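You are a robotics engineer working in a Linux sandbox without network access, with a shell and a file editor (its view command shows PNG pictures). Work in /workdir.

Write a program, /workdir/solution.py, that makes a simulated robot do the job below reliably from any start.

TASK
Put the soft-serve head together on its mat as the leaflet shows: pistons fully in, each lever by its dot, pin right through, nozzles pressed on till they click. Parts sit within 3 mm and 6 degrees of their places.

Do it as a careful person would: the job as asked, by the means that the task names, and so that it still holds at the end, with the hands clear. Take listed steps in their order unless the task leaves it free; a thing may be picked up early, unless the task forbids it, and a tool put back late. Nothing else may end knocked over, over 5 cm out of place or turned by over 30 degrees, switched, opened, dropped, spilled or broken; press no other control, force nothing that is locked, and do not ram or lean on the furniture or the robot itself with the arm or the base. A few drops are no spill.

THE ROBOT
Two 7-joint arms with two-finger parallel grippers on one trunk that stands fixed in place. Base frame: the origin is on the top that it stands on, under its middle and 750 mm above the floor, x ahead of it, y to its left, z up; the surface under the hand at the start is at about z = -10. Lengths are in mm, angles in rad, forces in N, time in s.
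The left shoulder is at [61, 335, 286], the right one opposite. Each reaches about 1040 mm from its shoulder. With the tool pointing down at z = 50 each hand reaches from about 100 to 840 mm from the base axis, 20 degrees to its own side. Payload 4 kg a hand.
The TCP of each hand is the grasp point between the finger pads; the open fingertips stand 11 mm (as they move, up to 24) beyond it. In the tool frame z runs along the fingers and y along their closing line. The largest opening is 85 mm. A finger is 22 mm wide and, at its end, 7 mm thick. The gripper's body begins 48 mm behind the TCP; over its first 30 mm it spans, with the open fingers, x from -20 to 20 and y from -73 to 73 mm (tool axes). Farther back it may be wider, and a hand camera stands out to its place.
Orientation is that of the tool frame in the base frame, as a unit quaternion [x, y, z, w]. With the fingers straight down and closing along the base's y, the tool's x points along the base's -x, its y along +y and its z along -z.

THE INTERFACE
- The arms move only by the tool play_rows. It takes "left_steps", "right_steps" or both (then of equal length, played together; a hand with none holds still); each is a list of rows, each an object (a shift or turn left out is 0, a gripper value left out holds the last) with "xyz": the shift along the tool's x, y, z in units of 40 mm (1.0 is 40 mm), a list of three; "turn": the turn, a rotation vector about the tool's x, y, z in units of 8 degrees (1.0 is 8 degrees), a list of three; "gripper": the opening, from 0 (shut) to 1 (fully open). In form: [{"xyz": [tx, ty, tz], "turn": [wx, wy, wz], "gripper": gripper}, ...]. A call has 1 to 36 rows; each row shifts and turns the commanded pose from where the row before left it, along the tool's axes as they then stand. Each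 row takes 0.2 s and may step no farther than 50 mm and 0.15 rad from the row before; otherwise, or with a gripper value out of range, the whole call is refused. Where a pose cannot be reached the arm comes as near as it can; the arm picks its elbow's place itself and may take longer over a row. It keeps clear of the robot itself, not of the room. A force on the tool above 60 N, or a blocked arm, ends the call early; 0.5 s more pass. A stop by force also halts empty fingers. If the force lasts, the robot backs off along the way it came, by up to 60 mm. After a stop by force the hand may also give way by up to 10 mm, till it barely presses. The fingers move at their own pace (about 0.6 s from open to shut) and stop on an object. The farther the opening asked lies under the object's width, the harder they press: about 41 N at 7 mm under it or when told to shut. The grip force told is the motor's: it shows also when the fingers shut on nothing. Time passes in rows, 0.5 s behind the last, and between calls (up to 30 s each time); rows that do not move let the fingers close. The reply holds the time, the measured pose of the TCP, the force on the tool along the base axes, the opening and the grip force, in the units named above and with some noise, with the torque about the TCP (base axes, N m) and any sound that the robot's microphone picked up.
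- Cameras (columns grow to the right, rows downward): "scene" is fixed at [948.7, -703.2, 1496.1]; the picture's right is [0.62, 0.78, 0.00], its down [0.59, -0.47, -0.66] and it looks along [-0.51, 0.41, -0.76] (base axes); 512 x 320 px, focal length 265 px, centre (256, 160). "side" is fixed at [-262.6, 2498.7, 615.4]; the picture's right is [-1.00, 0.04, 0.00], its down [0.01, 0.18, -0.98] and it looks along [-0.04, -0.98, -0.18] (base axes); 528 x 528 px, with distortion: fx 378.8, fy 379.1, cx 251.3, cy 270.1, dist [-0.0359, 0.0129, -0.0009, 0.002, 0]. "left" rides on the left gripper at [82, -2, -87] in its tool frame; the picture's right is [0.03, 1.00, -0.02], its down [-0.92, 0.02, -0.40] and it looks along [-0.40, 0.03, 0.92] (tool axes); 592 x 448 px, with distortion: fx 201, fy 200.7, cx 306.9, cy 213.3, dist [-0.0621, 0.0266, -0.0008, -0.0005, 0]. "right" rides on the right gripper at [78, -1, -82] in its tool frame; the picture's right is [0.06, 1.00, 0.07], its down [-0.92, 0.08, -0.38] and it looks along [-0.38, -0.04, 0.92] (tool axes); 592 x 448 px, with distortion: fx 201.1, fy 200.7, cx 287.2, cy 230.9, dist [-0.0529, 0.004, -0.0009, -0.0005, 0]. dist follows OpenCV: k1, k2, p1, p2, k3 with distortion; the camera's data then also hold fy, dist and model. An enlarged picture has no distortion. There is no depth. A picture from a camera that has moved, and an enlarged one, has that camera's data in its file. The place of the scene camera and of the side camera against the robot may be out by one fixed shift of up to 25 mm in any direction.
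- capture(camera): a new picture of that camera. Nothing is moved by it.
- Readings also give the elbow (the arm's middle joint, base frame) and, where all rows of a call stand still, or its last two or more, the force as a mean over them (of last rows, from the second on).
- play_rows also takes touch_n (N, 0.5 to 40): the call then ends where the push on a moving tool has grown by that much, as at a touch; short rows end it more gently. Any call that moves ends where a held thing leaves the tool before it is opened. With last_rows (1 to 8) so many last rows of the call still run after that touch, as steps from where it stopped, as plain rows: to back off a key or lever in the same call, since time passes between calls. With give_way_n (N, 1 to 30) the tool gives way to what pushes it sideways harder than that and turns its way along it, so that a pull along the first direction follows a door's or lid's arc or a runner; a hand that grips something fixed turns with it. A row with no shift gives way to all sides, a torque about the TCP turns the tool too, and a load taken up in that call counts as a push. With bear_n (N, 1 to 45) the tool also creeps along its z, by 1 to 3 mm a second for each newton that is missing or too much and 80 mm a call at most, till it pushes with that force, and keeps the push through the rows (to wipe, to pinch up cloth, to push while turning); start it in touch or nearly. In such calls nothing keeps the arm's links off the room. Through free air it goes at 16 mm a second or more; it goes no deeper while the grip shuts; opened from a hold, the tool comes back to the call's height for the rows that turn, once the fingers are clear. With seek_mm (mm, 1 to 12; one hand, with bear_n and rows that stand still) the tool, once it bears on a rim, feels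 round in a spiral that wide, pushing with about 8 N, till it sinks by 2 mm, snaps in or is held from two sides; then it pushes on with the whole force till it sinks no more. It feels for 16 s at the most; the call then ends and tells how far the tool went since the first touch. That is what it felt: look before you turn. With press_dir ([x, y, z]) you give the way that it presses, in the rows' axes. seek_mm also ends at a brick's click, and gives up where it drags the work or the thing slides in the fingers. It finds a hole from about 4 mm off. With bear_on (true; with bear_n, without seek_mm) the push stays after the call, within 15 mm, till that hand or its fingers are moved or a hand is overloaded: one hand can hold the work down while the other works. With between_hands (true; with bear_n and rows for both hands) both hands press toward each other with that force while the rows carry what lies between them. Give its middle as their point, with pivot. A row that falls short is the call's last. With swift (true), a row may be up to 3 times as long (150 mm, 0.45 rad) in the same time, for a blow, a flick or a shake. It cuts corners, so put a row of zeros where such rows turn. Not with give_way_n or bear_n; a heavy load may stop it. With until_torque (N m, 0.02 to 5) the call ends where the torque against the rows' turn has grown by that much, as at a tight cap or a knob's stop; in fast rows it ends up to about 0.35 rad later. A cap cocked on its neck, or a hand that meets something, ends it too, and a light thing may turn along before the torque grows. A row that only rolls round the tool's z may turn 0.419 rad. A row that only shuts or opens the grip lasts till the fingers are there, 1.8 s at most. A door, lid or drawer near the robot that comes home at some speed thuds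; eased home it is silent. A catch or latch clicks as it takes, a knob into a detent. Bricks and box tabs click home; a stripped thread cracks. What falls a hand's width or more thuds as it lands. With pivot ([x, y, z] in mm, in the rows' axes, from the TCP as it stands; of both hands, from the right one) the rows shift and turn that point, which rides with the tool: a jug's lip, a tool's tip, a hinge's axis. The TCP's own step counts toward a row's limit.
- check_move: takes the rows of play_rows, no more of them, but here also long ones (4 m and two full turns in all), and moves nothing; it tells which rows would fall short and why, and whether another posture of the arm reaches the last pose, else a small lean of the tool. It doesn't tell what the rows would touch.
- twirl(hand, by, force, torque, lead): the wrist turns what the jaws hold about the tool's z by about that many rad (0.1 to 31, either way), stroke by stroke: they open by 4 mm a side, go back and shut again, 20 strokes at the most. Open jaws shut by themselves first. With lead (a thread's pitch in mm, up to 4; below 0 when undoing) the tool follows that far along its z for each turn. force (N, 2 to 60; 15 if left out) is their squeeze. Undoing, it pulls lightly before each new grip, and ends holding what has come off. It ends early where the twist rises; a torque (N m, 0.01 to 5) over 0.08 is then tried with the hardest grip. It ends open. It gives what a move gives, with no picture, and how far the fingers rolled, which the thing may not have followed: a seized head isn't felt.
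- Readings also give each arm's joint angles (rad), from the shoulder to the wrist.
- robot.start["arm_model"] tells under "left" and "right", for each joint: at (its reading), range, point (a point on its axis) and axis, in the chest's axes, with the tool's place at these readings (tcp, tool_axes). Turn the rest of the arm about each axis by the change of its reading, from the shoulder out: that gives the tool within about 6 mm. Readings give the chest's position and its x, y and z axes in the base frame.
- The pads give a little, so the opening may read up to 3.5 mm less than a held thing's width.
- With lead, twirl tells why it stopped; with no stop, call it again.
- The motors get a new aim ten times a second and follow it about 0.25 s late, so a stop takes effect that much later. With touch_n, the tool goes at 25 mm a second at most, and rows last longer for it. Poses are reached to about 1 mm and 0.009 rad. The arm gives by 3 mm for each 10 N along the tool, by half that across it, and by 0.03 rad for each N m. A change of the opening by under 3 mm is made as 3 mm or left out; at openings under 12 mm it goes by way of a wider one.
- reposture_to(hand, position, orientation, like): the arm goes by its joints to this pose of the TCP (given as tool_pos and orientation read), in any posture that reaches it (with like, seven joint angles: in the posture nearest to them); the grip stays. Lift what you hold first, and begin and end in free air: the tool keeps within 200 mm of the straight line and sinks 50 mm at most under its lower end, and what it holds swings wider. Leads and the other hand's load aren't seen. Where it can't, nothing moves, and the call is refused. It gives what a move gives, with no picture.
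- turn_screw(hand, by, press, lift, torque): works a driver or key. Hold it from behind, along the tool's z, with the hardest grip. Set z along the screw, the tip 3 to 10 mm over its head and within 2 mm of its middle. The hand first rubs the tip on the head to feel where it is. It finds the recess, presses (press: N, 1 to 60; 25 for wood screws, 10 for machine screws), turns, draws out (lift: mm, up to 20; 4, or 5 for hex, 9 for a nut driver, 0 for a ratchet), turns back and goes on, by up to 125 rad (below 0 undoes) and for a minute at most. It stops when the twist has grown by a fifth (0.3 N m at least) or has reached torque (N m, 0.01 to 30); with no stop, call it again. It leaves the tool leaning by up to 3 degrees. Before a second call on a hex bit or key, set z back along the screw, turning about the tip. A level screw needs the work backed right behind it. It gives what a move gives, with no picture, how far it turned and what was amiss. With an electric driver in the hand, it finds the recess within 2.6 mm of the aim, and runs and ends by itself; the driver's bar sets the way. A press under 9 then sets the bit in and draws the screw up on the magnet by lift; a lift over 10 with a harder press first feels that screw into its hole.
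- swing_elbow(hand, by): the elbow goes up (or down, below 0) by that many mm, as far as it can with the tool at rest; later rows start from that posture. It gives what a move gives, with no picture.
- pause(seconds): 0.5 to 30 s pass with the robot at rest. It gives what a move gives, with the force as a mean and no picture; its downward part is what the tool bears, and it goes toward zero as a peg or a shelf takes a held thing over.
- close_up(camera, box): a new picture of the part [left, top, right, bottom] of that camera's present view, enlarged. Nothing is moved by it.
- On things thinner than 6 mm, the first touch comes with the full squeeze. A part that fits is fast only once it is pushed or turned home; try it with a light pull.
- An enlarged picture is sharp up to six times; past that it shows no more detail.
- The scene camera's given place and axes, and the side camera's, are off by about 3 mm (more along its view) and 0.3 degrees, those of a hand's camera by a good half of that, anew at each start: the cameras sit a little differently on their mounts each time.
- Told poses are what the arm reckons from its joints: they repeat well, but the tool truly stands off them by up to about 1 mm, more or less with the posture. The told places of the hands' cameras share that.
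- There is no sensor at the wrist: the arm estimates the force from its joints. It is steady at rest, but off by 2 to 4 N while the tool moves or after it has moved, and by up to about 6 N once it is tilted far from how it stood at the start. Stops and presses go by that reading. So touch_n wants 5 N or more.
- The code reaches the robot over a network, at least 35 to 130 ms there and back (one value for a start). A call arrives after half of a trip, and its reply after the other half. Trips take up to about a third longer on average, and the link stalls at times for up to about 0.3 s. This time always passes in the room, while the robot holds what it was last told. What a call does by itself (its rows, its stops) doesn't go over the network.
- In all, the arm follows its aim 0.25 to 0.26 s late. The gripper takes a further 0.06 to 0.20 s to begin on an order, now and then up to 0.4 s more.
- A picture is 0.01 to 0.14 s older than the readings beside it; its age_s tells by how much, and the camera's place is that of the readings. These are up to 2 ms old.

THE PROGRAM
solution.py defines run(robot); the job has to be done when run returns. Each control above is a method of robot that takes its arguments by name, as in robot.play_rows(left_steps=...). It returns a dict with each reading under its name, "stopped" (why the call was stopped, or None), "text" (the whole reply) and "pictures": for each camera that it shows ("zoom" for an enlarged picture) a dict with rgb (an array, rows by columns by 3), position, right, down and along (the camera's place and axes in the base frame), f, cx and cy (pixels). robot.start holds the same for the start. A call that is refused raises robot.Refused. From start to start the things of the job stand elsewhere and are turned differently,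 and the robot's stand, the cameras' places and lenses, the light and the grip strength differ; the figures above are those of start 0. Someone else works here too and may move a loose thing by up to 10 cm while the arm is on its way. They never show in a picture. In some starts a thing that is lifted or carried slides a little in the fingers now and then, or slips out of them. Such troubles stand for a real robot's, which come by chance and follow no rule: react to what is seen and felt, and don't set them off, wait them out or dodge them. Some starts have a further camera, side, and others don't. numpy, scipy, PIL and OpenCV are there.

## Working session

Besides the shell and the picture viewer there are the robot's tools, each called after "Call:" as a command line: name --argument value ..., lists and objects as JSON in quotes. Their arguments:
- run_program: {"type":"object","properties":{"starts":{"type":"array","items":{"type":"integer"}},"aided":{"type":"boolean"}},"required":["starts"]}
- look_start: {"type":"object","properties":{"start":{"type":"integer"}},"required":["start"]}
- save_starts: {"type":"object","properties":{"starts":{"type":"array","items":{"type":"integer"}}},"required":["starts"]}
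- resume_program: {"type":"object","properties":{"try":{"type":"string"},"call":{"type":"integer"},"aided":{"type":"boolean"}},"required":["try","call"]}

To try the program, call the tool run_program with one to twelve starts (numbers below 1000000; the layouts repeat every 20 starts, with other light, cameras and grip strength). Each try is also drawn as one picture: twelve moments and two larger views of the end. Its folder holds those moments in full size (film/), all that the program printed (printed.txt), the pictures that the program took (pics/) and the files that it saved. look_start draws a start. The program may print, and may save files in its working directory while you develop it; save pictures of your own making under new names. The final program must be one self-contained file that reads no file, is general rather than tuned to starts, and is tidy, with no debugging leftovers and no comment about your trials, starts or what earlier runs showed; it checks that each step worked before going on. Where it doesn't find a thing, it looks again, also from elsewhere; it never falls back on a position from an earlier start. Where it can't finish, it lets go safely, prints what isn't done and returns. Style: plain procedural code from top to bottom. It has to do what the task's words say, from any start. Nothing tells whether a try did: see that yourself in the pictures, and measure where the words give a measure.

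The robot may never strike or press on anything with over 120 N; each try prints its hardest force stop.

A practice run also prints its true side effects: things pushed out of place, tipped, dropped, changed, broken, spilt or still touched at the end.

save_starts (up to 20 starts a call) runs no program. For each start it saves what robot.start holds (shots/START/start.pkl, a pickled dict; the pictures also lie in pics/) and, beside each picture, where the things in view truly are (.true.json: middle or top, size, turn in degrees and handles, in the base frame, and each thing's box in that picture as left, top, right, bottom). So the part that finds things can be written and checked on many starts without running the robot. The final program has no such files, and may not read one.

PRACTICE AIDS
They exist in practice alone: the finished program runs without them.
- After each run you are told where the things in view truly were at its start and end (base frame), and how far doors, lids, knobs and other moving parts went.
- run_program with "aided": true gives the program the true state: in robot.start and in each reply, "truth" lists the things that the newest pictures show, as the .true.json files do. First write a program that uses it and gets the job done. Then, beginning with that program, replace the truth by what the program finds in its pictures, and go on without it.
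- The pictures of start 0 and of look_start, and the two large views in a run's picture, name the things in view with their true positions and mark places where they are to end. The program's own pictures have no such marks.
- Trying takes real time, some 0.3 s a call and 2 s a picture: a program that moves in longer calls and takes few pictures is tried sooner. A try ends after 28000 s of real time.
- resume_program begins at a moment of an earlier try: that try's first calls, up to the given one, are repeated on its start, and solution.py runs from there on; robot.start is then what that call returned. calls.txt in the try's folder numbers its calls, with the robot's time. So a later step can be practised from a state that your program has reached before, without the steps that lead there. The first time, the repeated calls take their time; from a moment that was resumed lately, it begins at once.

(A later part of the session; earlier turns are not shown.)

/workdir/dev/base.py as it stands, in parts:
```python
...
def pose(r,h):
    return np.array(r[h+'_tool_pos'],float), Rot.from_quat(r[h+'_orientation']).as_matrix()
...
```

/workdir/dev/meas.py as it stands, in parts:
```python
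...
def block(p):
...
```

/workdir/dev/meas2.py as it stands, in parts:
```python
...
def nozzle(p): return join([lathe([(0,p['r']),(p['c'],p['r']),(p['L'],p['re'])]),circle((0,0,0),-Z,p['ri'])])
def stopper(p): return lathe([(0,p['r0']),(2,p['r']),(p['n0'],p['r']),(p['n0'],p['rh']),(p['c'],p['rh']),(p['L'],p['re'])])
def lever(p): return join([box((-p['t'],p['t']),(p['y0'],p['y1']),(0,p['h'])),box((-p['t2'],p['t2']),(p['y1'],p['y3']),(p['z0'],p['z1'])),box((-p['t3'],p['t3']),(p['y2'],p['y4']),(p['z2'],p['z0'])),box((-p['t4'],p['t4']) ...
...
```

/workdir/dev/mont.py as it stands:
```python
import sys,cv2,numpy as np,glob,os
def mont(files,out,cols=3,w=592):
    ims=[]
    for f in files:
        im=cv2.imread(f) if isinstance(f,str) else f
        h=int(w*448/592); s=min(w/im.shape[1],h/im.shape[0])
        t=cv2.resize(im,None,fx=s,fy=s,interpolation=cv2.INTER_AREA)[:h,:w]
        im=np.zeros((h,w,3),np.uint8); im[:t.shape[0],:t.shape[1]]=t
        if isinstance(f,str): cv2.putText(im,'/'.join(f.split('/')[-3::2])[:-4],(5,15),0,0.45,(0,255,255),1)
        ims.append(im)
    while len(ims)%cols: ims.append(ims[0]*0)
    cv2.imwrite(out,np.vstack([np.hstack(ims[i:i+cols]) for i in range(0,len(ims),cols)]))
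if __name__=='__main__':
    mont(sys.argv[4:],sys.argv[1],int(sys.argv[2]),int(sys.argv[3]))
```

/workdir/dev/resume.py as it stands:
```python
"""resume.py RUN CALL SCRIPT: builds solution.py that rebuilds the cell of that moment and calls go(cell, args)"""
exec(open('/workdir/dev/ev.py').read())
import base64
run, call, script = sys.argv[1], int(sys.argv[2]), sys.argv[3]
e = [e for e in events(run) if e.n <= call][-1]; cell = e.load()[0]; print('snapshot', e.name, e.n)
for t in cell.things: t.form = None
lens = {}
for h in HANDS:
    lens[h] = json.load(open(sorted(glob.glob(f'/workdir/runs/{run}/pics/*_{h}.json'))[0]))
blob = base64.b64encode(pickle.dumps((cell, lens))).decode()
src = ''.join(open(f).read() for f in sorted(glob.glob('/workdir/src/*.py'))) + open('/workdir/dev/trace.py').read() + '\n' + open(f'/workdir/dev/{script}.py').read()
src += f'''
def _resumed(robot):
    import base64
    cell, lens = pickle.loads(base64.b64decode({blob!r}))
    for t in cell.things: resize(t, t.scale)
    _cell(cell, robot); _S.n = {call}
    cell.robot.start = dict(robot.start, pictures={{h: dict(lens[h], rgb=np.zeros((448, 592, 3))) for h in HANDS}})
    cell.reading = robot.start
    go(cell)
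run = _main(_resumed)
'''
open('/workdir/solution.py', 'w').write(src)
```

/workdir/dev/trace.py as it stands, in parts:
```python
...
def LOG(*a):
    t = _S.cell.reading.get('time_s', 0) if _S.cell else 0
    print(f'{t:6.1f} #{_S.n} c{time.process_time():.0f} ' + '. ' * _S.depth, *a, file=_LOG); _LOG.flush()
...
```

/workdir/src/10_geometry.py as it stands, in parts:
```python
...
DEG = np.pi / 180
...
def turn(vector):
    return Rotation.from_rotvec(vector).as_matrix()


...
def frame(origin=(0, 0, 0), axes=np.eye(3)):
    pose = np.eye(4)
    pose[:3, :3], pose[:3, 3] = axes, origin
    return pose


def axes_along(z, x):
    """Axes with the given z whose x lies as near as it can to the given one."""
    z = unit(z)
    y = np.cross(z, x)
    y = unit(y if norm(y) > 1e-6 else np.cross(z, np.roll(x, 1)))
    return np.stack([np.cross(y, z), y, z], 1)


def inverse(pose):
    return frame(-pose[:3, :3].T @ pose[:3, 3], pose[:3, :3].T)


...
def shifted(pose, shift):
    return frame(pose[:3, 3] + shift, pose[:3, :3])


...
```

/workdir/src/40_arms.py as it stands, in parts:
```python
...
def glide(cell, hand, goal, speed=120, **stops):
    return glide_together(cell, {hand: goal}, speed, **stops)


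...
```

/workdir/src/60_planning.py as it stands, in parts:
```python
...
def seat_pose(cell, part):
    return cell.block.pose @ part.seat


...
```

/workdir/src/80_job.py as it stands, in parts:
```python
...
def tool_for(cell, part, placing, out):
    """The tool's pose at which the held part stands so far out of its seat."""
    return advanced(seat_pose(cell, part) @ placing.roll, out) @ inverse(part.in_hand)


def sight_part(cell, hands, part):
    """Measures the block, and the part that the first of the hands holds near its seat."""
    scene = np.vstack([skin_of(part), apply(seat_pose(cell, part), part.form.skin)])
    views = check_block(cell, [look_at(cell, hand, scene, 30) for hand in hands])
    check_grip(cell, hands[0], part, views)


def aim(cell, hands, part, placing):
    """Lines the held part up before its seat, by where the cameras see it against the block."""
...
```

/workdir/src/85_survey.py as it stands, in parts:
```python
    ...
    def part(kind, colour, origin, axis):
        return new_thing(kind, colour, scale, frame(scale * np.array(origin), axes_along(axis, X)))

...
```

View /workdir/v/a.jpg

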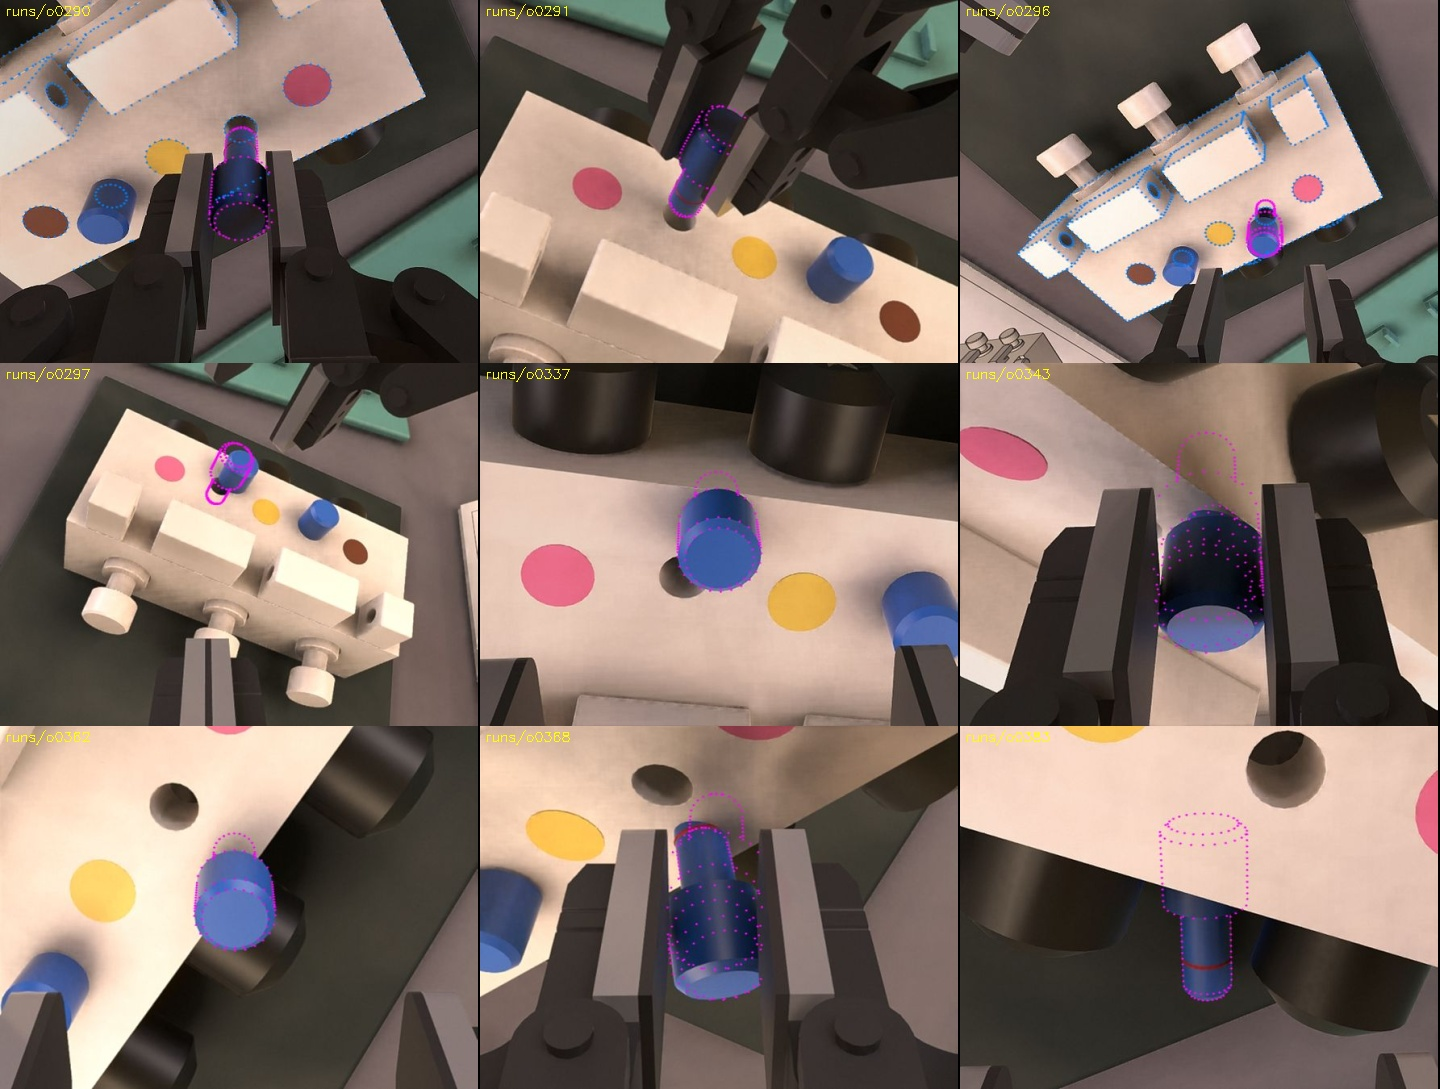

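```bash
cd /workdir && cat > dev/seg.py <<'EOF'
"""seg.py run word: call ranges of fit_part for that kind"""
import sys, re
L=[(int(m[1]), m[2]) for l in open(f'/workdir/runs/{sys.argv[1]}/log.txt') if (m:=re.match(r'\s*[\d.]+ #(\d+) c\d+ [. ]*fit_part +(.*)', l))]+[(9999,'')]
k=[i for i,(n,s) in enumerate(L) if sys.argv[2] in s]
print(*((L[k[0]][0]+1, L[k[-1]+1][0]) if k else (0,0)))
EOF
for s in 101 104 105 106 112 118 109 100; do echo "== $s"; python dev/lg.py 021_start$s $(python dev/seg.py 021_start$s stopper) 'follow block|best_pick|close_on|enter|pick_up|let_go|follow (nozzle|piston)|grab|insert|feed|fit_part|press |stand_as|search|stopper False.* 1[2-5] moved' | sed 's/g1 moved.*deg//;s/f stopper//;s/^[0-9]* //' | awk '/seat\[[^]]* [45][0-9][.\]]/{next} /err[^s]*$/{next} {printf "%s |", $0}' | sed 's/err\[[^]]*\]//g;s/  */ /g'; echo; done
```

```text
== 101
 49.4/-0/z2 |#411 0.43 seat[0.1 -0.5 21.2] tilt[0 1] | 9.2/1/x3 |#417 0.64 seat[-0.2 0 -0.7] tilt[-0.2 0.5] | 50.3/1/z2 |#434 0.59 seat[-0.8 -0.6 21.4] tilt[-0.5 -0.7] | !17.0/9/z3 |#439 0.57 seat[0.1 0.2 21.9] tilt[0.2 2.3] | !16.6/-0/x-1 |#445 0.61 seat[0.5 -0.7 22.4] tilt[-0.6 -1.8] | 13.9/5/z8 13.4/5/z9 14.4/1/z2 9.1/1/z2 |#457 0.65 seat[-0.6 -0.1 -0.3] tilt[0.4 -0.1] |#457 look_over list8 |#461 0.67 seat[-0.5 0.6 -0.8] tilt[-0.1 -0.1] |#461 0.65 seat[-0.3 -0.1 -0.9] tilt[-0.1 0.1] |
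== 104
 -180.4/-0/y4 |#309 0.62 seat[0.4 0.1 24.6] tilt[-3 0.8] | -0.1/0/y4 -0.1/2/z3 -0.2/4/z6 -0.2/6/z9 -0.2/8/z11 -0.2/10/z15 -0.2/12/z16 -0.2/13/z18 -0.2/13/z19 -0.2/0/y5 |#324 0.65 seat[0.5 -0.5 -0.3] tilt[0.1 0.1] | 45.8/-1/z2 |#336 TEXT reposture_to stopped (left hand): the held thing left the tool; the commanded pose is now the measured one |#336 LOSE the stopper slipped out of the fingers |#336 withdraw |#336 find_again stopper | 47.0/-1/z2 |#370 0.55 seat[-0.1 -0.2 23.2] tilt[-0.1 0.1] | 9.2/-0/y1 |#376 0.69 seat[0.2 -0.2 -0.9] tilt[0.2 -0.1] |#376 look_over list8 |#380 0.69 seat[0.3 -0.4 -1.1] tilt[0.1 -0.3] |#380 0.66 seat[0.1 -0.3 -1] tilt[0.2 -0.1] |
== 105
 -490.8/0/y1 |#283 0.59 seat[-0.2 0.1 23.2] tilt[0.3 0.1] | !15.2/0/x-1 !15.2/0/x-2 15.4/-0/y1 9.0/-0/z-1 |#294 0.71 seat[-0.3 -0.4 -0.6] tilt[0.2 -0.4] | -362.3/-0/y1 |#312 0.52 seat[0.3 -1.8 23.5] tilt[0.2 2.6] | 9.2/0/z1 |#318 0.72 seat[-0.5 -0.3 -0.5] tilt[0 -0.6] |#318 look_over list8 |#322 0.69 seat[-0.3 -0.5 -0.5] tilt[0.1 -0.3] |#322 0.72 seat[-0.6 -0.4 -0.2] tilt[0.1 -0.6] |
== 106
 47.4/-0/z1 |#285 0.55 seat[-0.2 -0.4 22.4] tilt[-0.2 0] | 0.8/1/z1 -0.2/2/z4 -0.3/4/z8 -0.3/6/z11 -0.3/8/z14 -0.3/10/z18 -0.3/11/z20 -0.4/12/z21 0.1/0/z1 |#299 0.67 seat[0.6 0.3 -0.3] tilt[-0.1 -0.4] | 37.2/0/z2 |#319 0.45 seat[-0.3 0 21.3] tilt[-1.9 -0.5] | 12.1/4/z7 12.0/4/z7 11.8/-0/z1 11.8/3/z7 11.6/-0/z-1 11.5/3/z5 |#333 NO 0.29 seat[-0.1 0.1 11.4] tilt[0.2 0.1] |#333 0.63 g13 seat[-0.1 0.9 13] tilt[2.1 1] |#333 press_home stopper | 92.6/6/z10 91.5/7/z12 90.8/9/z14 87.4/7/z12 85.6/8/z13 85.6/10/z16 85.6/12/z19 85.5/14/z22 85.5/15/z25 85.5/16/z25 85.5/16/z26 592.7/-1/x3 |#352 0.58 seat[0.6 0.2 -0.6] tilt[0.4 0.5] |#352 look_over list8 |#356 0.68 seat[0.4 0.1 -0.7] tilt[0.2 0.1] |#356 0.67 seat[0.2 0.4 -0.2] tilt[1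 0.4] |
== 112
 48.6/-0/z3 |#299 0.53 seat[0.7 0.4 23.9] tilt[-1.3 -0.4] | !13.9/1/x3 13.9/5/z8 13.7/-0/x5 13.7/4/z9 13.8/-1/x3 13.8/4/z8 |#313 NO 0.19 seat[-0.3 -0.3 13.8] tilt[0 0.2] |#313 0.58 g14 seat[-0.4 0.1 15.1] tilt[2.1 0.3] |#313 press_home stopper | !545.9/0/x2 102.9/1/z4 102.8/3/z8 102.8/5/z11 102.3/7/z14 100.5/7/z15 99.2/8/z16 98.9/10/z21 98.7/12/z24 98.7/12/z24 98.4/13/z24 98.1/13/z26 546.1/0/x4 |#333 0.66 seat[0.3 -1.5 0.9] tilt[1.4 -1.8] | 753.6/-0/x3 |#350 0.49 seat[0.2 0.1 23.5] tilt[1.1 -3] | 9.4/0/x2 |#356 0.64 seat[0.3 -0.2 -0.6] tilt[-0.4 0.2] |#356 look_over list8 |#360 NO 0.29 seat[0.3 -1.5 0.9] tilt[1.4 -1.8] |#360 0.59 g14 seat[0.8 -0.1 6.7] tilt[2 0] |#360 0.63 seat[0.2 0.1 -0.3] tilt[-0.2 -0.2] |#364 press_home stopper | !98.0/9/z3 97.9/2/z6 97.9/4/z9 97.8/6/z13 97.7/8/z16 97.6/10/z20 97.5/12/z23 94.7/12/z20 91.0/10/z21 90.8/12/z24 90.2/13/z28 90.2/16/z30 90.1/18/z34 90.1/20/z38 90.1/22/z44 90.0/23/z46 90.0/23/z45 90.0/24/z47 90.6/1/z2 |#390 0.63 seat[0.4 0.2 -0.6] tilt[0.5 0.5] |
== 118
 748.3/0/x1 |#303 0.63 g714 seat[6.8 -8.8 71.7] tilt[2.3 -2.9] |#306 0.59 seat[1.4 -0.9 37.6] tilt[-0.6 0] | !37.5/28/z2 |#311 0.59 seat[1.1 0.1 37.5] tilt[0 -0.1] | !37.6/28/z2 |#317 0.59 seat[0.6 1.4 37.4] tilt[-0.5 -0.4] | !37.3/28/z2 |#323 0.59 seat[-0.5 0.5 37.3] tilt[0.2 0.4] | !37.4/28/z2 |#329 0.57 seat[0.2 -0.3 37.4] tilt[0 0.2] | !37.3/28/z2 |#333 back_out right [0 0 48.2] | 72.6/-1/x2 |#334 withdraw |#335 0.65 seat[-1.2 -0.1 72.6] tilt[0.9 0.2] |#335 hand_over right stopper |#335 withdraw |#335 lay_down right stopper | !0.0/0/y-4 |#343 LOSE the stopper was laid down |#343 find_again stopper | -441.2/0/y-2 |#369 0.64 seat[-0.2 -0.5 24.5] tilt[0.4 -0.1] | 12.5/3/z7 |#375 NO 0.15 seat[0.3 0.4 12.5] tilt[-0.3 0.1] |#375 0.53 g14 seat[0.1 -0.1 11.9] tilt[0.4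 0.6] |#375 press_home stopper | !611.6/1/x1 101.1/1/z3 101.1/3/z7 101.0/5/z10 98.7/5/z10 96.9/6/z11 95.5/6/z12 92.9/6/z12 91.4/6/z12 91.3/8/z16 91.2/10/z19 91.1/12/z21 91.0/13/z22 90.9/13/z22 90.7/14/z24 90.9/0/z3 |#399 0.62 seat[0.6 0.7 -0.2] tilt[0.2 -0.5] | 51.1/0/z2 |#416 0.55 seat[-0.2 -0.7 23.7] tilt[-0.3 0.2] | 13.3/4/z7 13.3/4/z7 13.5/-0/z3 13.3/4/z9 13.2/-0/z2 13.2/4/z7 |#430 NO 0.24 seat[0.4 0.3 13.1] tilt[-0.3 -0.1] |#430 0.59 g14 seat[0.2 0 12.7] tilt[-0.2 0.9] |#430 press_home stopper | 96.9/5/z10 94.8/5/z10 93.0/6/z10 91.2/6/z11 90.9/8/z14 90.9/10/z17 90.8/12/z20 90.8/14/z22 90.8/15/z25 91.0/0/z4 |#447 0.60 seat[0.2 0.2 -0.6] tilt[0.5 0.5] |#447 look_over list8 |#451 0.67 seat[0.3 0.4 -0.7] tilt[0.4 0.5] |#451 0.67 seat[0.4 0.5 -0.8] tilt[0.2 0.4] |
== 109
 620.2/-0/x-3 |#360 0.67 seat[-0.1 -0.3 23.6] tilt[-0.1 0] | -0.2/-0/z1 -0.9/1/z4 -0.8/3/z7 -0.8/6/z11 -0.8/8/z16 -0.7/9/z18 -0.7/10/z19 -0.7/11/z19 -0.8/11/z21 -0.8/0/z1 |#375 0.75 seat[-0.4 -0.1 -0.3] tilt[0.2 -0.3] | -462.1/-0/y-2 |#392 0.62 seat[0.3 -0.2 23.5] tilt[0.1 -0.1] | 9.3/0/x1 |#398 0.74 seat[-0.3 -0.1 -0.3] tilt[0.1 0.2] |#398 look_over list8 |#402 0.71 seat[-0.3 -0.3 -0.2] tilt[-0.1 -0.2] |#402 0.69 seat[-0.1 0.1 -0.7] tilt[-0.1 0] |
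== 100
 492.3/0/x-1 |#452 0.63 seat[0.3 -0.1 22.2] tilt[0.4 0] | !14.2/1/x2 !14.2/0/x2 14.3/0/z-1 !14.3/0/x-1 14.1/-0/x-2 !14.1/-0/x-1 14.3/-0/x-3 14.3/4/z5 14.3/6/z8 14.3/8/z11 14.1/10/z14 13.4/12/z16 13.3/13/z18 12.3/14/z18 11.8/14/z19 11.8/15/z20 11.8/-0/z-2 |#477 NO 0.25 seat[0.9 0.2 11.8] tilt[-0.3 -0.2] |#477 0.57 g13 seat[0 0.1 12.2] tilt[2.4 0] |#477 press_home stopper | !92.6/12/z2 92.5/2/z5 92.5/4/z9 92.3/6/z12 92.3/8/z16 92.2/10/z19 92.2/12/z22 91.8/13/z23 91.8/14/z23 91.7/14/z25 92.2/0/z2 |#496 NO 0.27 seat[0 0.1 12.2] tilt[2.4 0] |#496 0.51 g13 seat[0.7 -0.9 10.3] tilt[1.3 -1.6] |#496 press_home stopper | !91.9/11/z3 91.8/2/z5 91.7/4/z9 91.6/6/z13 91.6/8/z16 91.2/10/z19 91.1/12/z22 90.9/14/z26 90.8/16/z29 90.7/18/z33 90.5/20/z36 90.2/22/z39 89.9/23/z42 89.6/24/z42 89.2/25/z44 88.8/25/z45 90.0/1/z4 |#520 0.32 seat[-0.5 -1.6 0.6] tilt[0.2 -1.8] |#520 0.52 g13 seat[0.5 -1 7.5] tilt[1.4 -2.3] |#520 press_home stopper | !90.1/10/z2 90.0/2/z5 89.9/4/z8 89.8/6/z12 89.7/8/z16 89.5/10/z19 89.3/12/z22 89.2/14/z26 88.9/16/z29 88.8/18/z32 88.6/20/z36 88.2/21/z39 88.0/23/z41 87.9/25/z44 87.6/27/z48 87.3/29/z52 87.2/30/z53 87.0/31/z55 88.5/2/z4 |#546 0.51 seat[-0.8 -1.6 0.8] tilt[0 -2.4] |#546 0.56 g13 seat[0.3 -0.8 6] tilt[1 -1.9] |#546 press_home stopper | !-203.6/-0/y1 88.4/2/z4 88.2/4/z7 88.2/6/z11 88.1/8/z14 88.2/10/z18 88.1/12/z22 88.0/14/z26 87.7/16/z29 87.6/18/z32 87.4/20/z36 86.9/22/z40 86.7/24/z43 86.6/26/z45 86.3/28/z48 86.1/29/z51 85.9/30/z53 87.5/2/z3 |#571 0.55 seat[-0.2 -2 0.7] tilt[0.7 -2.8] | 40.6/-1/z1 |#588 0.65 seat[-0.4 -0.1 22.4] tilt[-0.1 1.1] | 8.7/0/x-1 |#594 0.69 seat[0.1 0.2 -0.7] tilt[0 -0.6] |#594 look_over list8 |#599 0.35 seat[0.7 -0.6 1.9] tilt[1.6 -0.6] |#599 0.59 g13 seat[0.6 -1.1 6.6] tilt[2.8 -1.8] |#599 0.67 seat[0.1 0.1 -0.8] tilt[0.2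 0] |#599 press_home stopper | !87.6/7/z2 87.5/2/z5 87.4/4/z9 87.3/6/z12 87.1/8/z16 87.0/10/z20 86.9/12/z24 86.9/14/z28 86.8/16/z32 86.7/18/z35 86.6/20/z39 86.5/22/z42 86.1/24/z45 85.7/26/z49 84.9/27/z49 84.6/29/z53 84.2/29/z55 85.4/1/z3 |#626 0.60 seat[1.8 -0.5 0.9] tilt[1.6 -2.6] | 372.9/0/x-2 |#635 hand_over right brown lever | 158.1/-0/z-1 |#646 hand_over -> left |#656 f brown lever 0.57 seat[0.3 0.2 22.9] tilt[-0.4 -0.1] roll0.2 | -0.1/-0/z2 -0.1/1/z3 -0.1/1/z5 -0.1/0/z1 |#665 f brown lever 0.46 seat[0.1 0.1 -0.1] tilt[-0.5 0.1] roll-0.1 |#665 f brown lever NO 0.46 g13 seat[0.1 0.1 -0.1] tilt[-0.5 0.1] roll-0.1 | -579.0/-1/y-1 |#675 hand_over right yellow lever |#676 REFUSED reposture_to it found no way there; nothing moved (array([0.1, 1.3, 0, 0.4, -0.7 , 1.2, -1.5]), array([0.2, 0.6, 0 , 2, -1 | 180.4/0/z-1 |#686 hand_over -> left |#696 f yellow lever 0.56 seat[0.3 -0.1 23.1] tilt[-0.3 -0.2] roll-0.4 | -0.0/0/y-1 -0.0/2/z4 -0.0/3/z4 -0.0/3/z6 -0.0/0/y-1 |#706 f yellow lever 0.48 seat[0 -0.7 -0.1] tilt[0.1 0.2] roll2.5 |#706 f yellow lever NO 0.47 g13 seat[0 -0.7 -0.1] tilt[0.1 0.2] roll2.5 | -470.4/-0/y-2 |#716 hand_over right pink lever | 161.1/0/z-2 |#725 hand_over -> left |#728 TEXT reposture_to heard: thud / stopped (left hand): the held thing left the tool; the commanded pose is now the measured one |#728 LOSE the pink lever slipped out of the fingers |#728 withdraw |#728 find_again pink lever | 301.1/-0/x-3 |#757 hand_over right pink lever | 160.1/-0/z-2 |#769 hand_over -> left |#774 REFUSED reposture_to it found no way there; nothing moved (array([-0.1, 0.3, -0.1, 2, -1, 1, -1.3]), array([0.3, 0.3 , 0 , 1.6, 0, |#784 f pink lever 0.58 seat[-0.5 -0.2 23] tilt[0.3 0.5] roll0 | 0.9/1/z3 0.8/2/z5 0.9/0/z1 |#792 f pink lever 0.56 seat[-0.2 0.2 0.4] tilt[0.3 -0.6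] roll1.1 |#792 f pink lever NO 0.57 g13 seat[-0.2 0.2 0.4] tilt[0.3 -0.6] roll1.1 |#792 look_over list11 |#797 0.43 seat[0.1 0.3 2] tilt[0.1 -0.1] |#797 0.57 g13 seat[0.8 -1.1 4.9] tilt[1.1 -1.7] |#797 0.62 seat[-0.1 -0.1 -0.2] tilt[0.6 -0.2] |#797 f brown lever 0.46 seat[-0.3 0.3 -0.1] tilt[0 0.2] roll0.9 |#797 f brown lever NO 0.46 g13 seat[-0.3 0.3 -0.1] tilt[0 0.2] roll0.9 |#797 f yellow lever 0.54 seat[0.2 -0.2 0] tilt[-0.1 -0.1] roll1.6 |#797 f yellow lever NO 0.54 g13 seat[0.2 -0.2 0] tilt[-0.1 -0.1] roll1.6 |#797 f pink lever 0.56 seat[0 0.2 0] tilt[0 -0.2] roll1.5 |#797 f pink lever NO 0.57 g13 seat[0 0.2 0] tilt[0 -0.2] roll1.5 |#797 press_home stopper | 85.2/5/z8 85.1/7/z11 85.0/9/z17 84.8/11/z19 84.6/13/z24 84.5/15/z26 84.5/17/z31 84.4/19/z33 84.3/21/z36 84.1/23/z40 83.4/24/z43 83.1/26/z46 83.0/28/z50 82.6/29/z52 82.5/29/z52 82.2/30/z53 83.6/1/z2 |#822 0.52 seat[0.3 -1.3 0.1] tilt[1.2 -2] | 189.5/-0/y1 |#838 f pin 0.45 seat[-1.6 22.1 157] tilt[0 2.2] |#841 f pin 0.47 seat[0.3 0.4 150.9] tilt[-0.1 0.1] | 125.1/-0/z2 |#845 f pin 0.54 seat[0.2 0.3 125.3] tilt[0 -0.3] | 79.1/0/y2 56.4/1/z2 |#853 press_home pin |#856 brace right pin [ | -167.9/-1/y2 590.2/4/x8 589.6/9/x15 -167.2/0/y3 |#873 f pin 0.59 seat[-0.1 0.6 -0.1] tilt[0.1 -0.4] |#873 f pin NO 0.57 g99 seat[-0.1 0.6 -0.1] tilt[0.1 -0.4] |#873 look_over list12 |#881 0.53 seat[1.1 -0.6 1.9] tilt[0.9 -0.8] |#881 0.64 seat[-0.1 0.1 -0.3] tilt[0.5 -0.2] |#881 f brown lever 0.48 seat[-0.4 0.2 0] tilt[0.4 0.3] roll1 |#881 f brown lever NO 0.47 g13 seat[-0.4 0.2 0] tilt[0.4 0.3] roll1 |#881 f yellow lever 0.53 seat[0.1 -0.3 -0.2] tilt[0.1 -0.2] roll1.6 |#881 f yellow lever NO 0.54 g13 seat[0.1 -0.3 -0.2] tilt[0.1 -0.2] roll1.6 |#881 f pink lever 0.56 seat[-0.1 0 0.1] tilt[0.1 0] roll1.3 |#881 f pink lever NO 0.56 g13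 seat[-0.1 0 0.1] tilt[0.1 0] roll1.3 |#881 f pin 0.53 seat[-0.1 1 -0.2] tilt[0 -0.5] |#881 f pin NO 0.53 g99 seat[-0.1 1 -0.2] tilt[0 -0.5] |#881 press_home stopper | 83.5/3/z6 83.5/5/z10 83.4/7/z14 83.3/9/z17 83.4/11/z21 83.3/13/z24 83.1/15/z28 83.0/17/z31 82.1/19/z35 81.5/20/z38 80.1/21/z39 79.7/23/z42 79.6/25/z45 79.6/27/z51 79.6/28/z53 79.6/29/z53 79.6/29/z55 80.4/1/z2 |#909 0.52 seat[0.5 -0.6 -0.1] tilt[0.2 -1.4] |
```

```bash
cd /workdir && cat dev/x5.py | head -30; grep -n "insert  .* stopper\|best_pick  stopper" runs/021_start{112,100,106,118}/log.txt | cut -c1-260 | sed 's/c[0-9]* \. \.//'; python dev/lg.py 021_start104 490 520 | head -20
```

```text
@_main
def run(robot):
    cell = new_cell(robot); rise_to_overview(cell); survey_block(cell)
    if cell.block.score > 0.6: survey_parts(cell)
    LOG('missing', [name_of(p) for p in missing(cell.things)])
runs/021_start112/log.txt:256: 410.1 #281   best_pick  stopper -> {hand=right tool=<[ 0.   0.  44.3] z[ 0.  0. -1.] x[-0.26  0.97  0.  ]> width=16.46 opening=32.46}
runs/021_start112/log.txt:263: 422.2 #290 c89 .  insert  right stopper {roll=<[0. 0. 0.] z[0. 0. 1.] x[ 0.97 -0.26  0.  ]> twist=-1 short=9.26} 
runs/021_start112/log.txt:312: 473.1 #333   best_pick  stopper -> {hand=right tool=<[ 0.   0.  44.3] z[ 0.  0. -1.] x[-0.26  0.97  0.  ]> width=16.46 opening=32.46}
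runs/021_start112/log.txt:319: 483.6 #342 c92 .  insert  right stopper {roll=<[0. 0. 0.] z[0. 0. 1.] x[1. 0. 0.]> twist=-1 short=9.26} 
runs/021_start100/log.txt:305: 664.5 #435   best_pick  stopper -> {hand=right tool=<[ 0.   0.  45.4] z[ 0.  0. -1.] x[-0.26  0.97  0.  ]> width=15.35 opening=31.35}
runs/021_start100/log.txt:312: 674.2 #444 c168 .  insert  right stopper {roll=<[0. 0. 0.] z[0. 0. 1.] x[-0.71  0.71  0.  ]> twist=1 short=0.00} 
runs/021_start100/log.txt:459: 794.9 #571   best_pick  stopper -> {hand=left tool=<[ 2.  -3.5 41.9] z[-0.13  0.22 -0.97] x[-0.48  0.84  0.26]> width=15.35 opening=31.35}
runs/021_start100/log.txt:466: 807.3 #580 c172 .  insert  left stopper {roll=<[0. 0. 0.] z[0. 0. 1.] x[-0.5   0.87  0.  ]> twist=-1 short=8.63} 
runs/021_start106/log.txt:238: 459.0 #265   best_pick  stopper -> {hand=right tool=<[ 0.   0.  41.6] z[ 0.  0. -1.] x[-0.87 -0.5   0.  ]> width=14.92 opening=30.92}
runs/021_start106/log.txt:245: 480.0 #276 c91 .  insert  right stopper {roll=<[0. 0. 0.] z[0. 0. 1.] x[0.71 0.71 0.  ]> twist=1 short=0.00} 
runs/021_start106/log.txt:272: 503.4 #299   best_pick  stopper -> {hand=right tool=<[ 0.   0.  41.6] z[ 0.  0. -1.] x[-0.87 -0.5   0.  ]> width=14.92 opening=30.92}
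runs/021_start106/log.txt:279: 521.4 #309 c92 .  insert  right stopper {roll=<[0. 0. 0.] z[0. 0. 1.] x[-0.87 -0.5   0.  ]> twist=1 short=8.39} 
runs/021_start118/log.txt:263: 483.5 #288   best_pick  stopper -> {hand=right tool=<[ 0.   0.  45.3] z[ 0.  0. -1.] x[-0. -1.  0.]> width=17.02 opening=33.02}
runs/021_start118/log.txt:270: 499.3 #297 c97 .  insert  right stopper {roll=<[0. 0. 0.] z[0. 0. 1.] x[0.71 0.71 0.  ]> twist=-1 short=9.57} 
runs/021_start118/log.txt:321: 561.9 #350   best_pick  stopper -> {hand=right tool=<[19.1  0.  39. ] z[-0.71  0.   -0.71] x[-0.71  0.    0.71]> width=17.02 opening=33.02}
runs/021_start118/log.txt:328: 575.5 #359 c109 .  insert  right stopper {roll=<[0. 0. 0.] z[0. 0. 1.] x[-0.87  0.5   0.  ]> twist=-1 short=9.57} 
runs/021_start118/log.txt:370: 623.1 #399   best_pick  stopper -> {hand=right tool=<[ 0.   0.  45.3] z[ 0.  0. -1.] x[ 0.26 -0.97  0.  ]> width=17.02 opening=33.02}
runs/021_start118/log.txt:377: 635.3 #408 c112 .  insert  right stopper {roll=<[0. 0. 0.] z[0. 0. 1.] x[-0.5   0.87  0.  ]> twist=1 short=9.57} 
801 #490 stand_aside right -> True
804 #492 REFUSED reposture_to it found no way there; nothing moved (array([-0.2, 0.5, -0.1, 1.8, -1.3, 1.5, -0.5]), array([0.7, 0.8, 0 , 0.
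814 #496 f block 0.66 g1 moved [-0.7 1 -0.4] 0.3deg err[0 1.6 0.5] 
814 #496 f pink lever NO 0.21 g1 moved [0 0 0] 0deg err[0.1 1.4 7.9] seat[0.6 -0.9 55.2] tilt[0 0.1] roll0.2
814 #496 f pink lever 0.44 g714 err[-0.2 1.8 0.5] seat[-0.1 -1.7 48.1] tilt[0.7 2.5] roll0.7
825 #498 enter  [left right] pink lever
825 #500 f block 0.66 g1 moved [0 -0.3 -0.3] 0.1deg err[-0.1 1.2 0.6] 
825 #500 f pink lever 0.48 g1 moved [0 -0.1 0.1] 0.4deg err[-0.2 2 0.7] seat[-0.1 -1.5 48.3] tilt[1 2.8] roll0.7
826 #503 f block 0.71 g1 moved [0.1 -0.3 -0.2] 0deg err[0.1 0.9 0.7] 
826 #503 f pink lever 0.43 g1 moved [-0.1 -0.8 0.5] 2.2deg err[-0.3 1.4 0.6] seat[1.1 0.3 24.6] tilt[-1.9 -1.3] roll0.2
    0.7/1/z3
830 #505 feed  left pink lever 
830 #505 press  
    0.6/1/z4 0.5/2/z5 0.7/0/z3
832 #508 press -> False
832 #508 let_go left 28.8 
834 #512 f block 0.74 g1 moved [0.1 0 -0.3] 0.1deg err[0.2 0.9 0.6] 
834 #512 f pink lever 0.60 g1 moved [-0.4 -0.3 -0.1] 0.4deg err[0.3 1.5 0.7] seat[-0.5 -0.4 0] tilt[0.3 0.1] roll-0.3
834 #512 f pink lever NO 0.60 g14 err[0.3 1.5 0.7] seat[-0.5 -0.4 0] tilt[0.3 0.1] roll-0.3
834 #512 look_over list11 
```

```bash
cd /workdir && cat > dev/x9.py <<'EOF'
def go(cell):
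    hand = 'right'; part = cell.held[hand]; hands = ['right', 'left']
    roll0 = frame(axes=axes_along(Z, (inverse(seat_pose(cell, part)) @ part.pose)[:3, 0]))
    for roll, dx, dy in [(r, 0, 0) for r in (0, -15, -30, -45, -60, 15, 30, 45)] + [(0, .5, 0), (0, -.5, 0), (0, 0, .5), (0, 0, -.5)]:
        placing = Record(roll=roll0 @ frame(axes=turn(roll * DEG * Z)), short=9, twist=0)
        glide(cell, hand, tool_for(cell, part, placing, 23), 40)
        aim(cell, hands, part, placing)
        LOG('PROBE', roll, dx, dy)
        s = cell.block.pose[:3, :3] @ (dx, dy, 0)
        glide(cell, hand, shifted(cell.aim[hand], s), 41)
        glide(cell, hand, shifted(tool_for(cell, part, placing, 10), s), 8, touch_n=7)
        sight_part(cell, hands, part)
        glide(cell, hand, tool_for(cell, part, placing, 23), 10)
EOF
python dev/resume.py 021_start100 452 x9
```

```text
snapshot follow 452
```

Call:
resume_program --try "021_start100" --call 452 --aided true

```text
start 100: the program ran to its end; ended at 785 s after 111 calls; force stops 0; side effects: head plug is still touched; picture: runs/022_start100/film.png
truly, at the start (base frame, mm): piston middle [423.0, 436.0, 16.0], turned 57.0 degrees; piston middle [384.0, 376.0, 16.0], turned -123.0 degrees; piston middle [345.0, 316.0, 16.0], turned -123.0 degrees; pivot pin middle [297.0, 431.0, 16.0], turned -33.0 degrees; brown lever middle [630.0, -190.0, 3.0], turned -63.0 degrees; yellow lever middle [835.0, -75.0, 1.0], turned 158.0 degrees; pink lever middle [637.0, -118.0, 17.0], turned 1.0 degrees; air bleed stopper middle [771.0, 23.0, 17.0], turned -102.0 degrees; air bleed stopper middle [713.0, -128.0, 17.0], turned -39.0 degrees; star nozzle middle [703.0, 49.0, 18.0], turned 27.0 degrees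; star nozzle middle [639.0, 16.0, 18.0], turned 27.0 degrees; star nozzle middle [575.0, -16.0, 18.0], turned -90.0 degrees; blue napkin middle [275.0, -458.0, 7.0], its own corners [[397.0, -472.0, -9.0], [357.0, -387.0, -9.0], [183.0, -504.0, -9.0], [329.0, -508.0, 15.0]], 25% lying open; piston drying board middle [356.0, 394.0, 4.0], turned 147.0 degrees; dispenser block middle [508.0, 138.0, 29.0], turned 34.0 degrees
truly, at the end (base frame, mm): piston middle [530.0, 178.0, 19.0], turned 36.0 degrees; piston middle [449.0, 120.0, 19.0], turned 36.0 degrees; piston middle [491.0, 148.0, 19.0], turned 36.0 degrees; pivot pin middle [297.0, 431.0, 16.0], turned -33.0 degrees; brown lever middle [630.0, -190.0, 3.0], turned -63.0 degrees; yellow lever middle [835.0, -75.0, 1.0], turned 158.0 degrees; pink lever middle [637.0, -118.0, 17.0], turned 1.0 degrees; air bleed stopper middle [771.0, 23.0, 17.0], turned -102.0 degrees; air bleed stopper middle [490.0, 109.0, 64.0], turned -67.0 degrees; star nozzle middle [486.0, 68.0, 19.0], turned -145.0 degrees; star nozzle middle [567.0, 127.0, 19.0], turned 34.0 degrees; star nozzle middle [527.0, 96.0, 20.0], turned 35.0 degrees; dispenser block middle [503.0, 130.0, 29.0], turned 36.0 degrees; rubber bar mat middle [496.0, 155.0, -7.0], turned 124.0 degrees; soft-serve head leaflet middle [288.0, -30.0, 123.0], turned 129.0 degrees; lever drying board middle [671.0, -38.0, 9.0], turned 117.0 degrees
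```

```bash
cd /workdir; python dev/lg.py 022_start100 0 9999 'follow block True' | sed 's/g1 moved.*deg//;s/^[0-9]* //' | awk '{printf "%s%s", ($0~/PROBE/?"\n":" | "), $0}' | sed 's/f stopper//g;s/err\[[^]]*\]//g;s/  */ /g'
```

```text
 | #455 0.59 seat[0.4 0.5 15.9] tilt[0.3 0.1]
#456 PROBE 0 0 0 | !15.9/1/y2 | #460 0.56 seat[0.4 0.6 16] tilt[-0.9 -0.5] | 20.9/-2/z-5 | #464 0.61 seat[0.6 2.5 23] tilt[0.8 1.5] | #467 0.64 seat[-0.5 -0.2 23.3] tilt[0 0.4]
#468 PROBE -15 0 0 | 9.6/0/y1 | #472 0.58 seat[-0.6 -0.5 9.6] tilt[0.7 0.2] | 22.5/-0/x-2 | #476 0.64 seat[-0.8 -0.7 22.3] tilt[-1.1 -0.2]
#477 PROBE -30 0 0 | 9.1/-1/x-1 | #481 0.63 seat[-0.6 -0.1 8.8] tilt[0.7 0.5] | 22.2/-1/y2 | #485 0.66 seat[-0.6 0 21.6] tilt[-0.1 0.3]
#486 PROBE -45 0 0 | 9.3/-0/x3 | #490 0.61 seat[-0.3 0.1 9.3] tilt[-0.4 -0.4] | 22.5/-0/z-1 | #494 0.66 seat[-1.1 -0.6 21.9] tilt[0.1 0.2]
#495 PROBE -60 0 0 | !16.9/-0/y-1 | #499 0.63 seat[-0.6 -0.2 16.6] tilt[-0.1 0] | 22.9/-0/z-1 | #503 0.60 seat[1 -0.2 22.2] tilt[-0.2 -0.4]
#504 PROBE 15 0 0 | !16.3/-0/x-3 | #508 0.58 seat[-0.3 -0.7 17.3] tilt[0.3 2.1] | 23.5/0/z-2 | #512 0.65 seat[0.2 1.5 22.5] tilt[-0.1 -2.2]
#513 PROBE 30 0 0 | !17.0/7/z-1 | #517 0.61 seat[0.2 -1 17.2] tilt[-0.2 1.7] | 22.6/-1/x2 | #521 0.59 seat[0.4 0.4 22.4] tilt[1.1 -1.9]
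#522 PROBE 45 0 0 | 10.4/0/y-1 | #526 0.51 seat[-0.1 0.2 10.2] tilt[-0.9 0.2] | 22.9/-0/z-1 | #530 0.63 seat[-0.9 0.4 22.9] tilt[0.5 -0.3]
#531 PROBE 0 0.5 0 | !17.2/-1/x-1 | #535 0.57 seat[-0.5 0.3 17.4] tilt[-0.2 0.3] | 23.2/0/z-1 | #539 0.61 seat[0.7 0.2 22.7] tilt[0.2 -0.1]
#540 PROBE 0 -0.5 0 | !17.1/0/y2 | #544 0.59 seat[-0.6 0 17.3] tilt[-0.9 0.1] | 23.1/0/x-0 | #548 0.60 seat[1 1 22.5] tilt[1 0.2]
#549 PROBE 0 0 0.5 | !17.2/-0/y1 | #553 0.56 seat[-0.3 -0.1 17.4] tilt[-0.3 0.9] | 22.9/-1/y1 | #557 0.63 seat[0.5 0.3 22.9] tilt[0.4 -1.2]
#558 PROBE 0 0 -0.5 | !17.1/7/z-1 | #562 0.56 seat[-0.2 -0.8 17.2] tilt[-0.2 1.3] | 23.5/-1/y-2
```

```bash
cd /workdir && sed -n '/#297 /,/#311 /p' runs/021_start118/log.txt | grep -v "follow block" | cut -c1-200 | sed 's/  */ /g'; echo; sed -n '/fit_part  pin/,$p' runs/021_start104/log.txt | cut -c1-250 | sed 's/  */ /g' | head -12; grep -h REFUSED runs/021*/log.txt | sed 's/.*moved//;s/array//g;s/  */ /g' | head -12; python dev/mont.py v/a.jpg 3 480 runs/021_start118/o0{297,302,303}.jpg
```

```text
 499.3 #297 c97 . follow stopper True 0.61 [297] 1 moved [ 1.12 0.27 -0.17] 4.7deg err[1.95 2.6 0.9 ] 
 499.3 #297 c97 . insert right stopper {roll=<[0. 0. 0.] z[0. 0. 1.] x[0.71 0.71 0. ]> twist=-1 short=9.57} 
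 503.1 #300 c97 . . follow stopper True 0.48 [300] 1 moved [-0.26 -0.42 0.5 ] 1.5deg err[-0.46 1.62 -0.2 ] seat[-1.29 -0.55 55.82] tilt[-0.93 -1.29]
 505.1 #301 c98 . . enter [right left] stopper {roll=<[0. 0. 0.] z[0. 0. 1.] x[0.71 0.71 0. ]> twist=-1 short=9.57} 
 505.1 #301 c98 . . . aim [right left] stopper {roll=<[0. 0. 0.] z[0. 0. 1.] x[0.71 0.71 0. ]> twist=-1 short=9.57} 
 505.1 #303 c98 . . . . follow stopper True 0.37 [302, 303] 1 moved [ 1.15 -1.42 1.3 ] 4.4deg err[0.49 0.6 1.8 ] seat[ 1.78 -3.1 56.71] tilt[-4.42 1.4 ]
 505.1 #303 c100 . . . . follow stopper True 0.63 [302, 303] 714 moved [ 13.52 -14.91 1.55] 32.3deg err[ 7.24 -6.96 16.82] seat[ 6.85 -8.81 71.7 ] tilt[ 2.26 -2.91]
 509.3 #306 c100 . . . . follow stopper True 0.59 [305, 306] 1 moved [-0.08 0.2 0.04] 0.2deg err[ 6.62 -6.38 16.69] seat[ 1.43 -0.95 37.59] tilt[-0.64 0.02]
 510.3 #308 c100 . . . . TEXT play_rows stopped in row 3 (right hand): the force on the tool changed by as much as was asked; the commanded pose now lies on the row's line, as far along as t
 511.5 #308 c100 . . . glide right 16 9 False off [ 0.48 -0.07 27.79] F [ 1.33 -0.52 1.9 ] oth [2.44 1.05 0.2 ] seat[ 0.76 -0.24 37.54] tilt[-0.65 0.3 ]
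 512.6 #309 c100 . . . aim [right left] stopper {roll=<[0. 0. 0.] z[0. 0. 1.] x[0.71 0.71 0. ]> twist=-1 short=9.57} 

 733.7 #465 c114 fit_part pink lever 
 733.7 #465 c114 . pick_up pink lever 
 733.7 #465 c120 . . best_pick pink lever -> {hand=right tool=<[ 0. 18.5 67.7] z[-0. -1. -0.] x[-0. -0. 1.]> width=17.43 opening=33.43}
 749.2 #469 c120 . . follow pink lever True 0.58 [469] 9 moved [-0.15 -1.73 0.36] 0.7deg err[0.48 0.62 0.43] 
 752.7 #472 c120 . . . glide right 25 10 True off [ 0.31 -0.2 0.43] F [-1.23 1.4 0.6 ] oth [2.61 1.14 0.6 ] [ 585.1 -148.9 29.9]
 753.9 #473 c120 . . close_on right pink lever -> True
 753.9 #473 c120 . . grab right 17.6
 755.2 #474 c120 . pick_up -> right
 755.2 #475 c120 . follow pink lever True 0.58 [475] 1 moved [0.15 0.2 0.6 ] 1.6deg err[ 0.32 -0.08 0.27] 
 755.2 #475 c120 . hand_over right pink lever 
 766.5 #476 c125 . . stand_aside left -> True
 767.7 #478 c125 . . REFUSED reposture_to it found no way there; nothing moved (array([ 0.23, 0.6 , 0.03, 1.63, -0.1 , 0.81, -2.2 ]), array([ 0.17, 0.93, 0. , 1.43, -1.37, 1.39, 2.43]), array([ 561.2, -203.2, 133. ]), array([556.53, 58.4
 (([ 0.53, 0.79, 0.04, 0.98, 0.21, 1.15, -1.07]), ([-0.11, 0.8 , -0. , 1.71, -1.36, 1.46, 1.11]), ([684.3, 61.2, 223.6]), ([544.49, 80.24, 260.06]))
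 (([ 0.11, 1.05, -0.08, 1.61, -1.54, 1.21, 2.63]), ([ 0.43, 0.85, 0. , 1.31, -0.6 , 1.11, -1.06]), ([561.3, 53.8, 140. ]), ([506.64, 48.17, 121.54]))
 (([0.6 , 0.18, 0.05, 1.39, 0.05, 1.15, 0.45]), ([0.57, 0.44, 0. , 1.31, 0.07, 1.08, 0.43]), ([506.7, 68.7, 416.8]), ([562.88, 32.36, 318.51]))
 (([0.59, 0.06, 0.05, 1.42, 0.05, 1.19, 0.45]), ([ 0.36, 0.61, -0. , 0.98, -0.19, 1.4 , 1.72]), ([476.4, 91.8, 456.6]), ([604.83, 65.27, 322.92]))
 (([ 0.46, 0.34, 0. , 1.2 , -0.06, 1.29, 1.08]), ([ 0.36, 0.61, -0. , 0.98, -0.19, 1.4 , 1.72]), ([543.5, 71.3, 398.7]), ([604.83, 65.27, 322.92]))
 (([ 0.46, 0.34, 0. , 1.2 , -0.06, 1.29, 1.08]), ([ 0.41, 0.48, -0. , 1.09, -0.13, 1.35, 1.4 ]), ([543.5, 71.3, 398.7]), ([575.35, 66.55, 362.4 ]))
 (([ 0.46, 0.34, 0. , 1.2 , -0.06, 1.29, 1.08]), ([ 0.38, 0.45, -0. , 1.29, -0.17, 1.12, 1.21]), ([543.5, 71.3, 398.7]), ([579.48, 70. , 318.45]))
 (([ 0.87, 0.11, -0.04, 1.87, 0.87, 0.85, -0.99]), ([ 0.91, 0.56, 0. , 1.74, 0.87, 0.72, -0.99]), ([482.8, 77.8, 357.8]), ([517.5 , -2.6 , 179.99]))
 (([ 0.87, 0.11, -0.04, 1.87, 0.87, 0.85, -0.99]), ([ 0.89, 0.34, -0.02, 1.81, 0.87, 0.79, -0.99]), ([482.8, 77.8, 357.8]), ([506.57, 31.62, 275.49]))
 (([ 0.33, 0.51, -0.01, 0.72, -0.14, 1.68, 0.1 ]), ([ 0.34, 0.76, 0. , 0.64, -0.14, 1.6 , 0.1 ]), ([584.7, 95.8, 462.4]), ([649.59, 72.48, 341.81]))
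 (([ 0.07, 1.34, 0.03, 0.44, -0.7 , 1.22, -1.48]), ([ 0.22, 0.56, -0. , 2.02, -1.65, 0.56, 2.33]), ([ 824.8, -102.7, 70.5]), ([555.85, -54.53, 161.82]))
 (([-0.07, 0.34, -0.07, 2.03, -1.03, 1.02, -1.31]), ([ 0.28, 0.3 , -0. , 1.63, -0.01, 1.11, 0.39]), ([435.8, 103.4, 251.2]), ([491.52, 203.5 , 269.42]))
```

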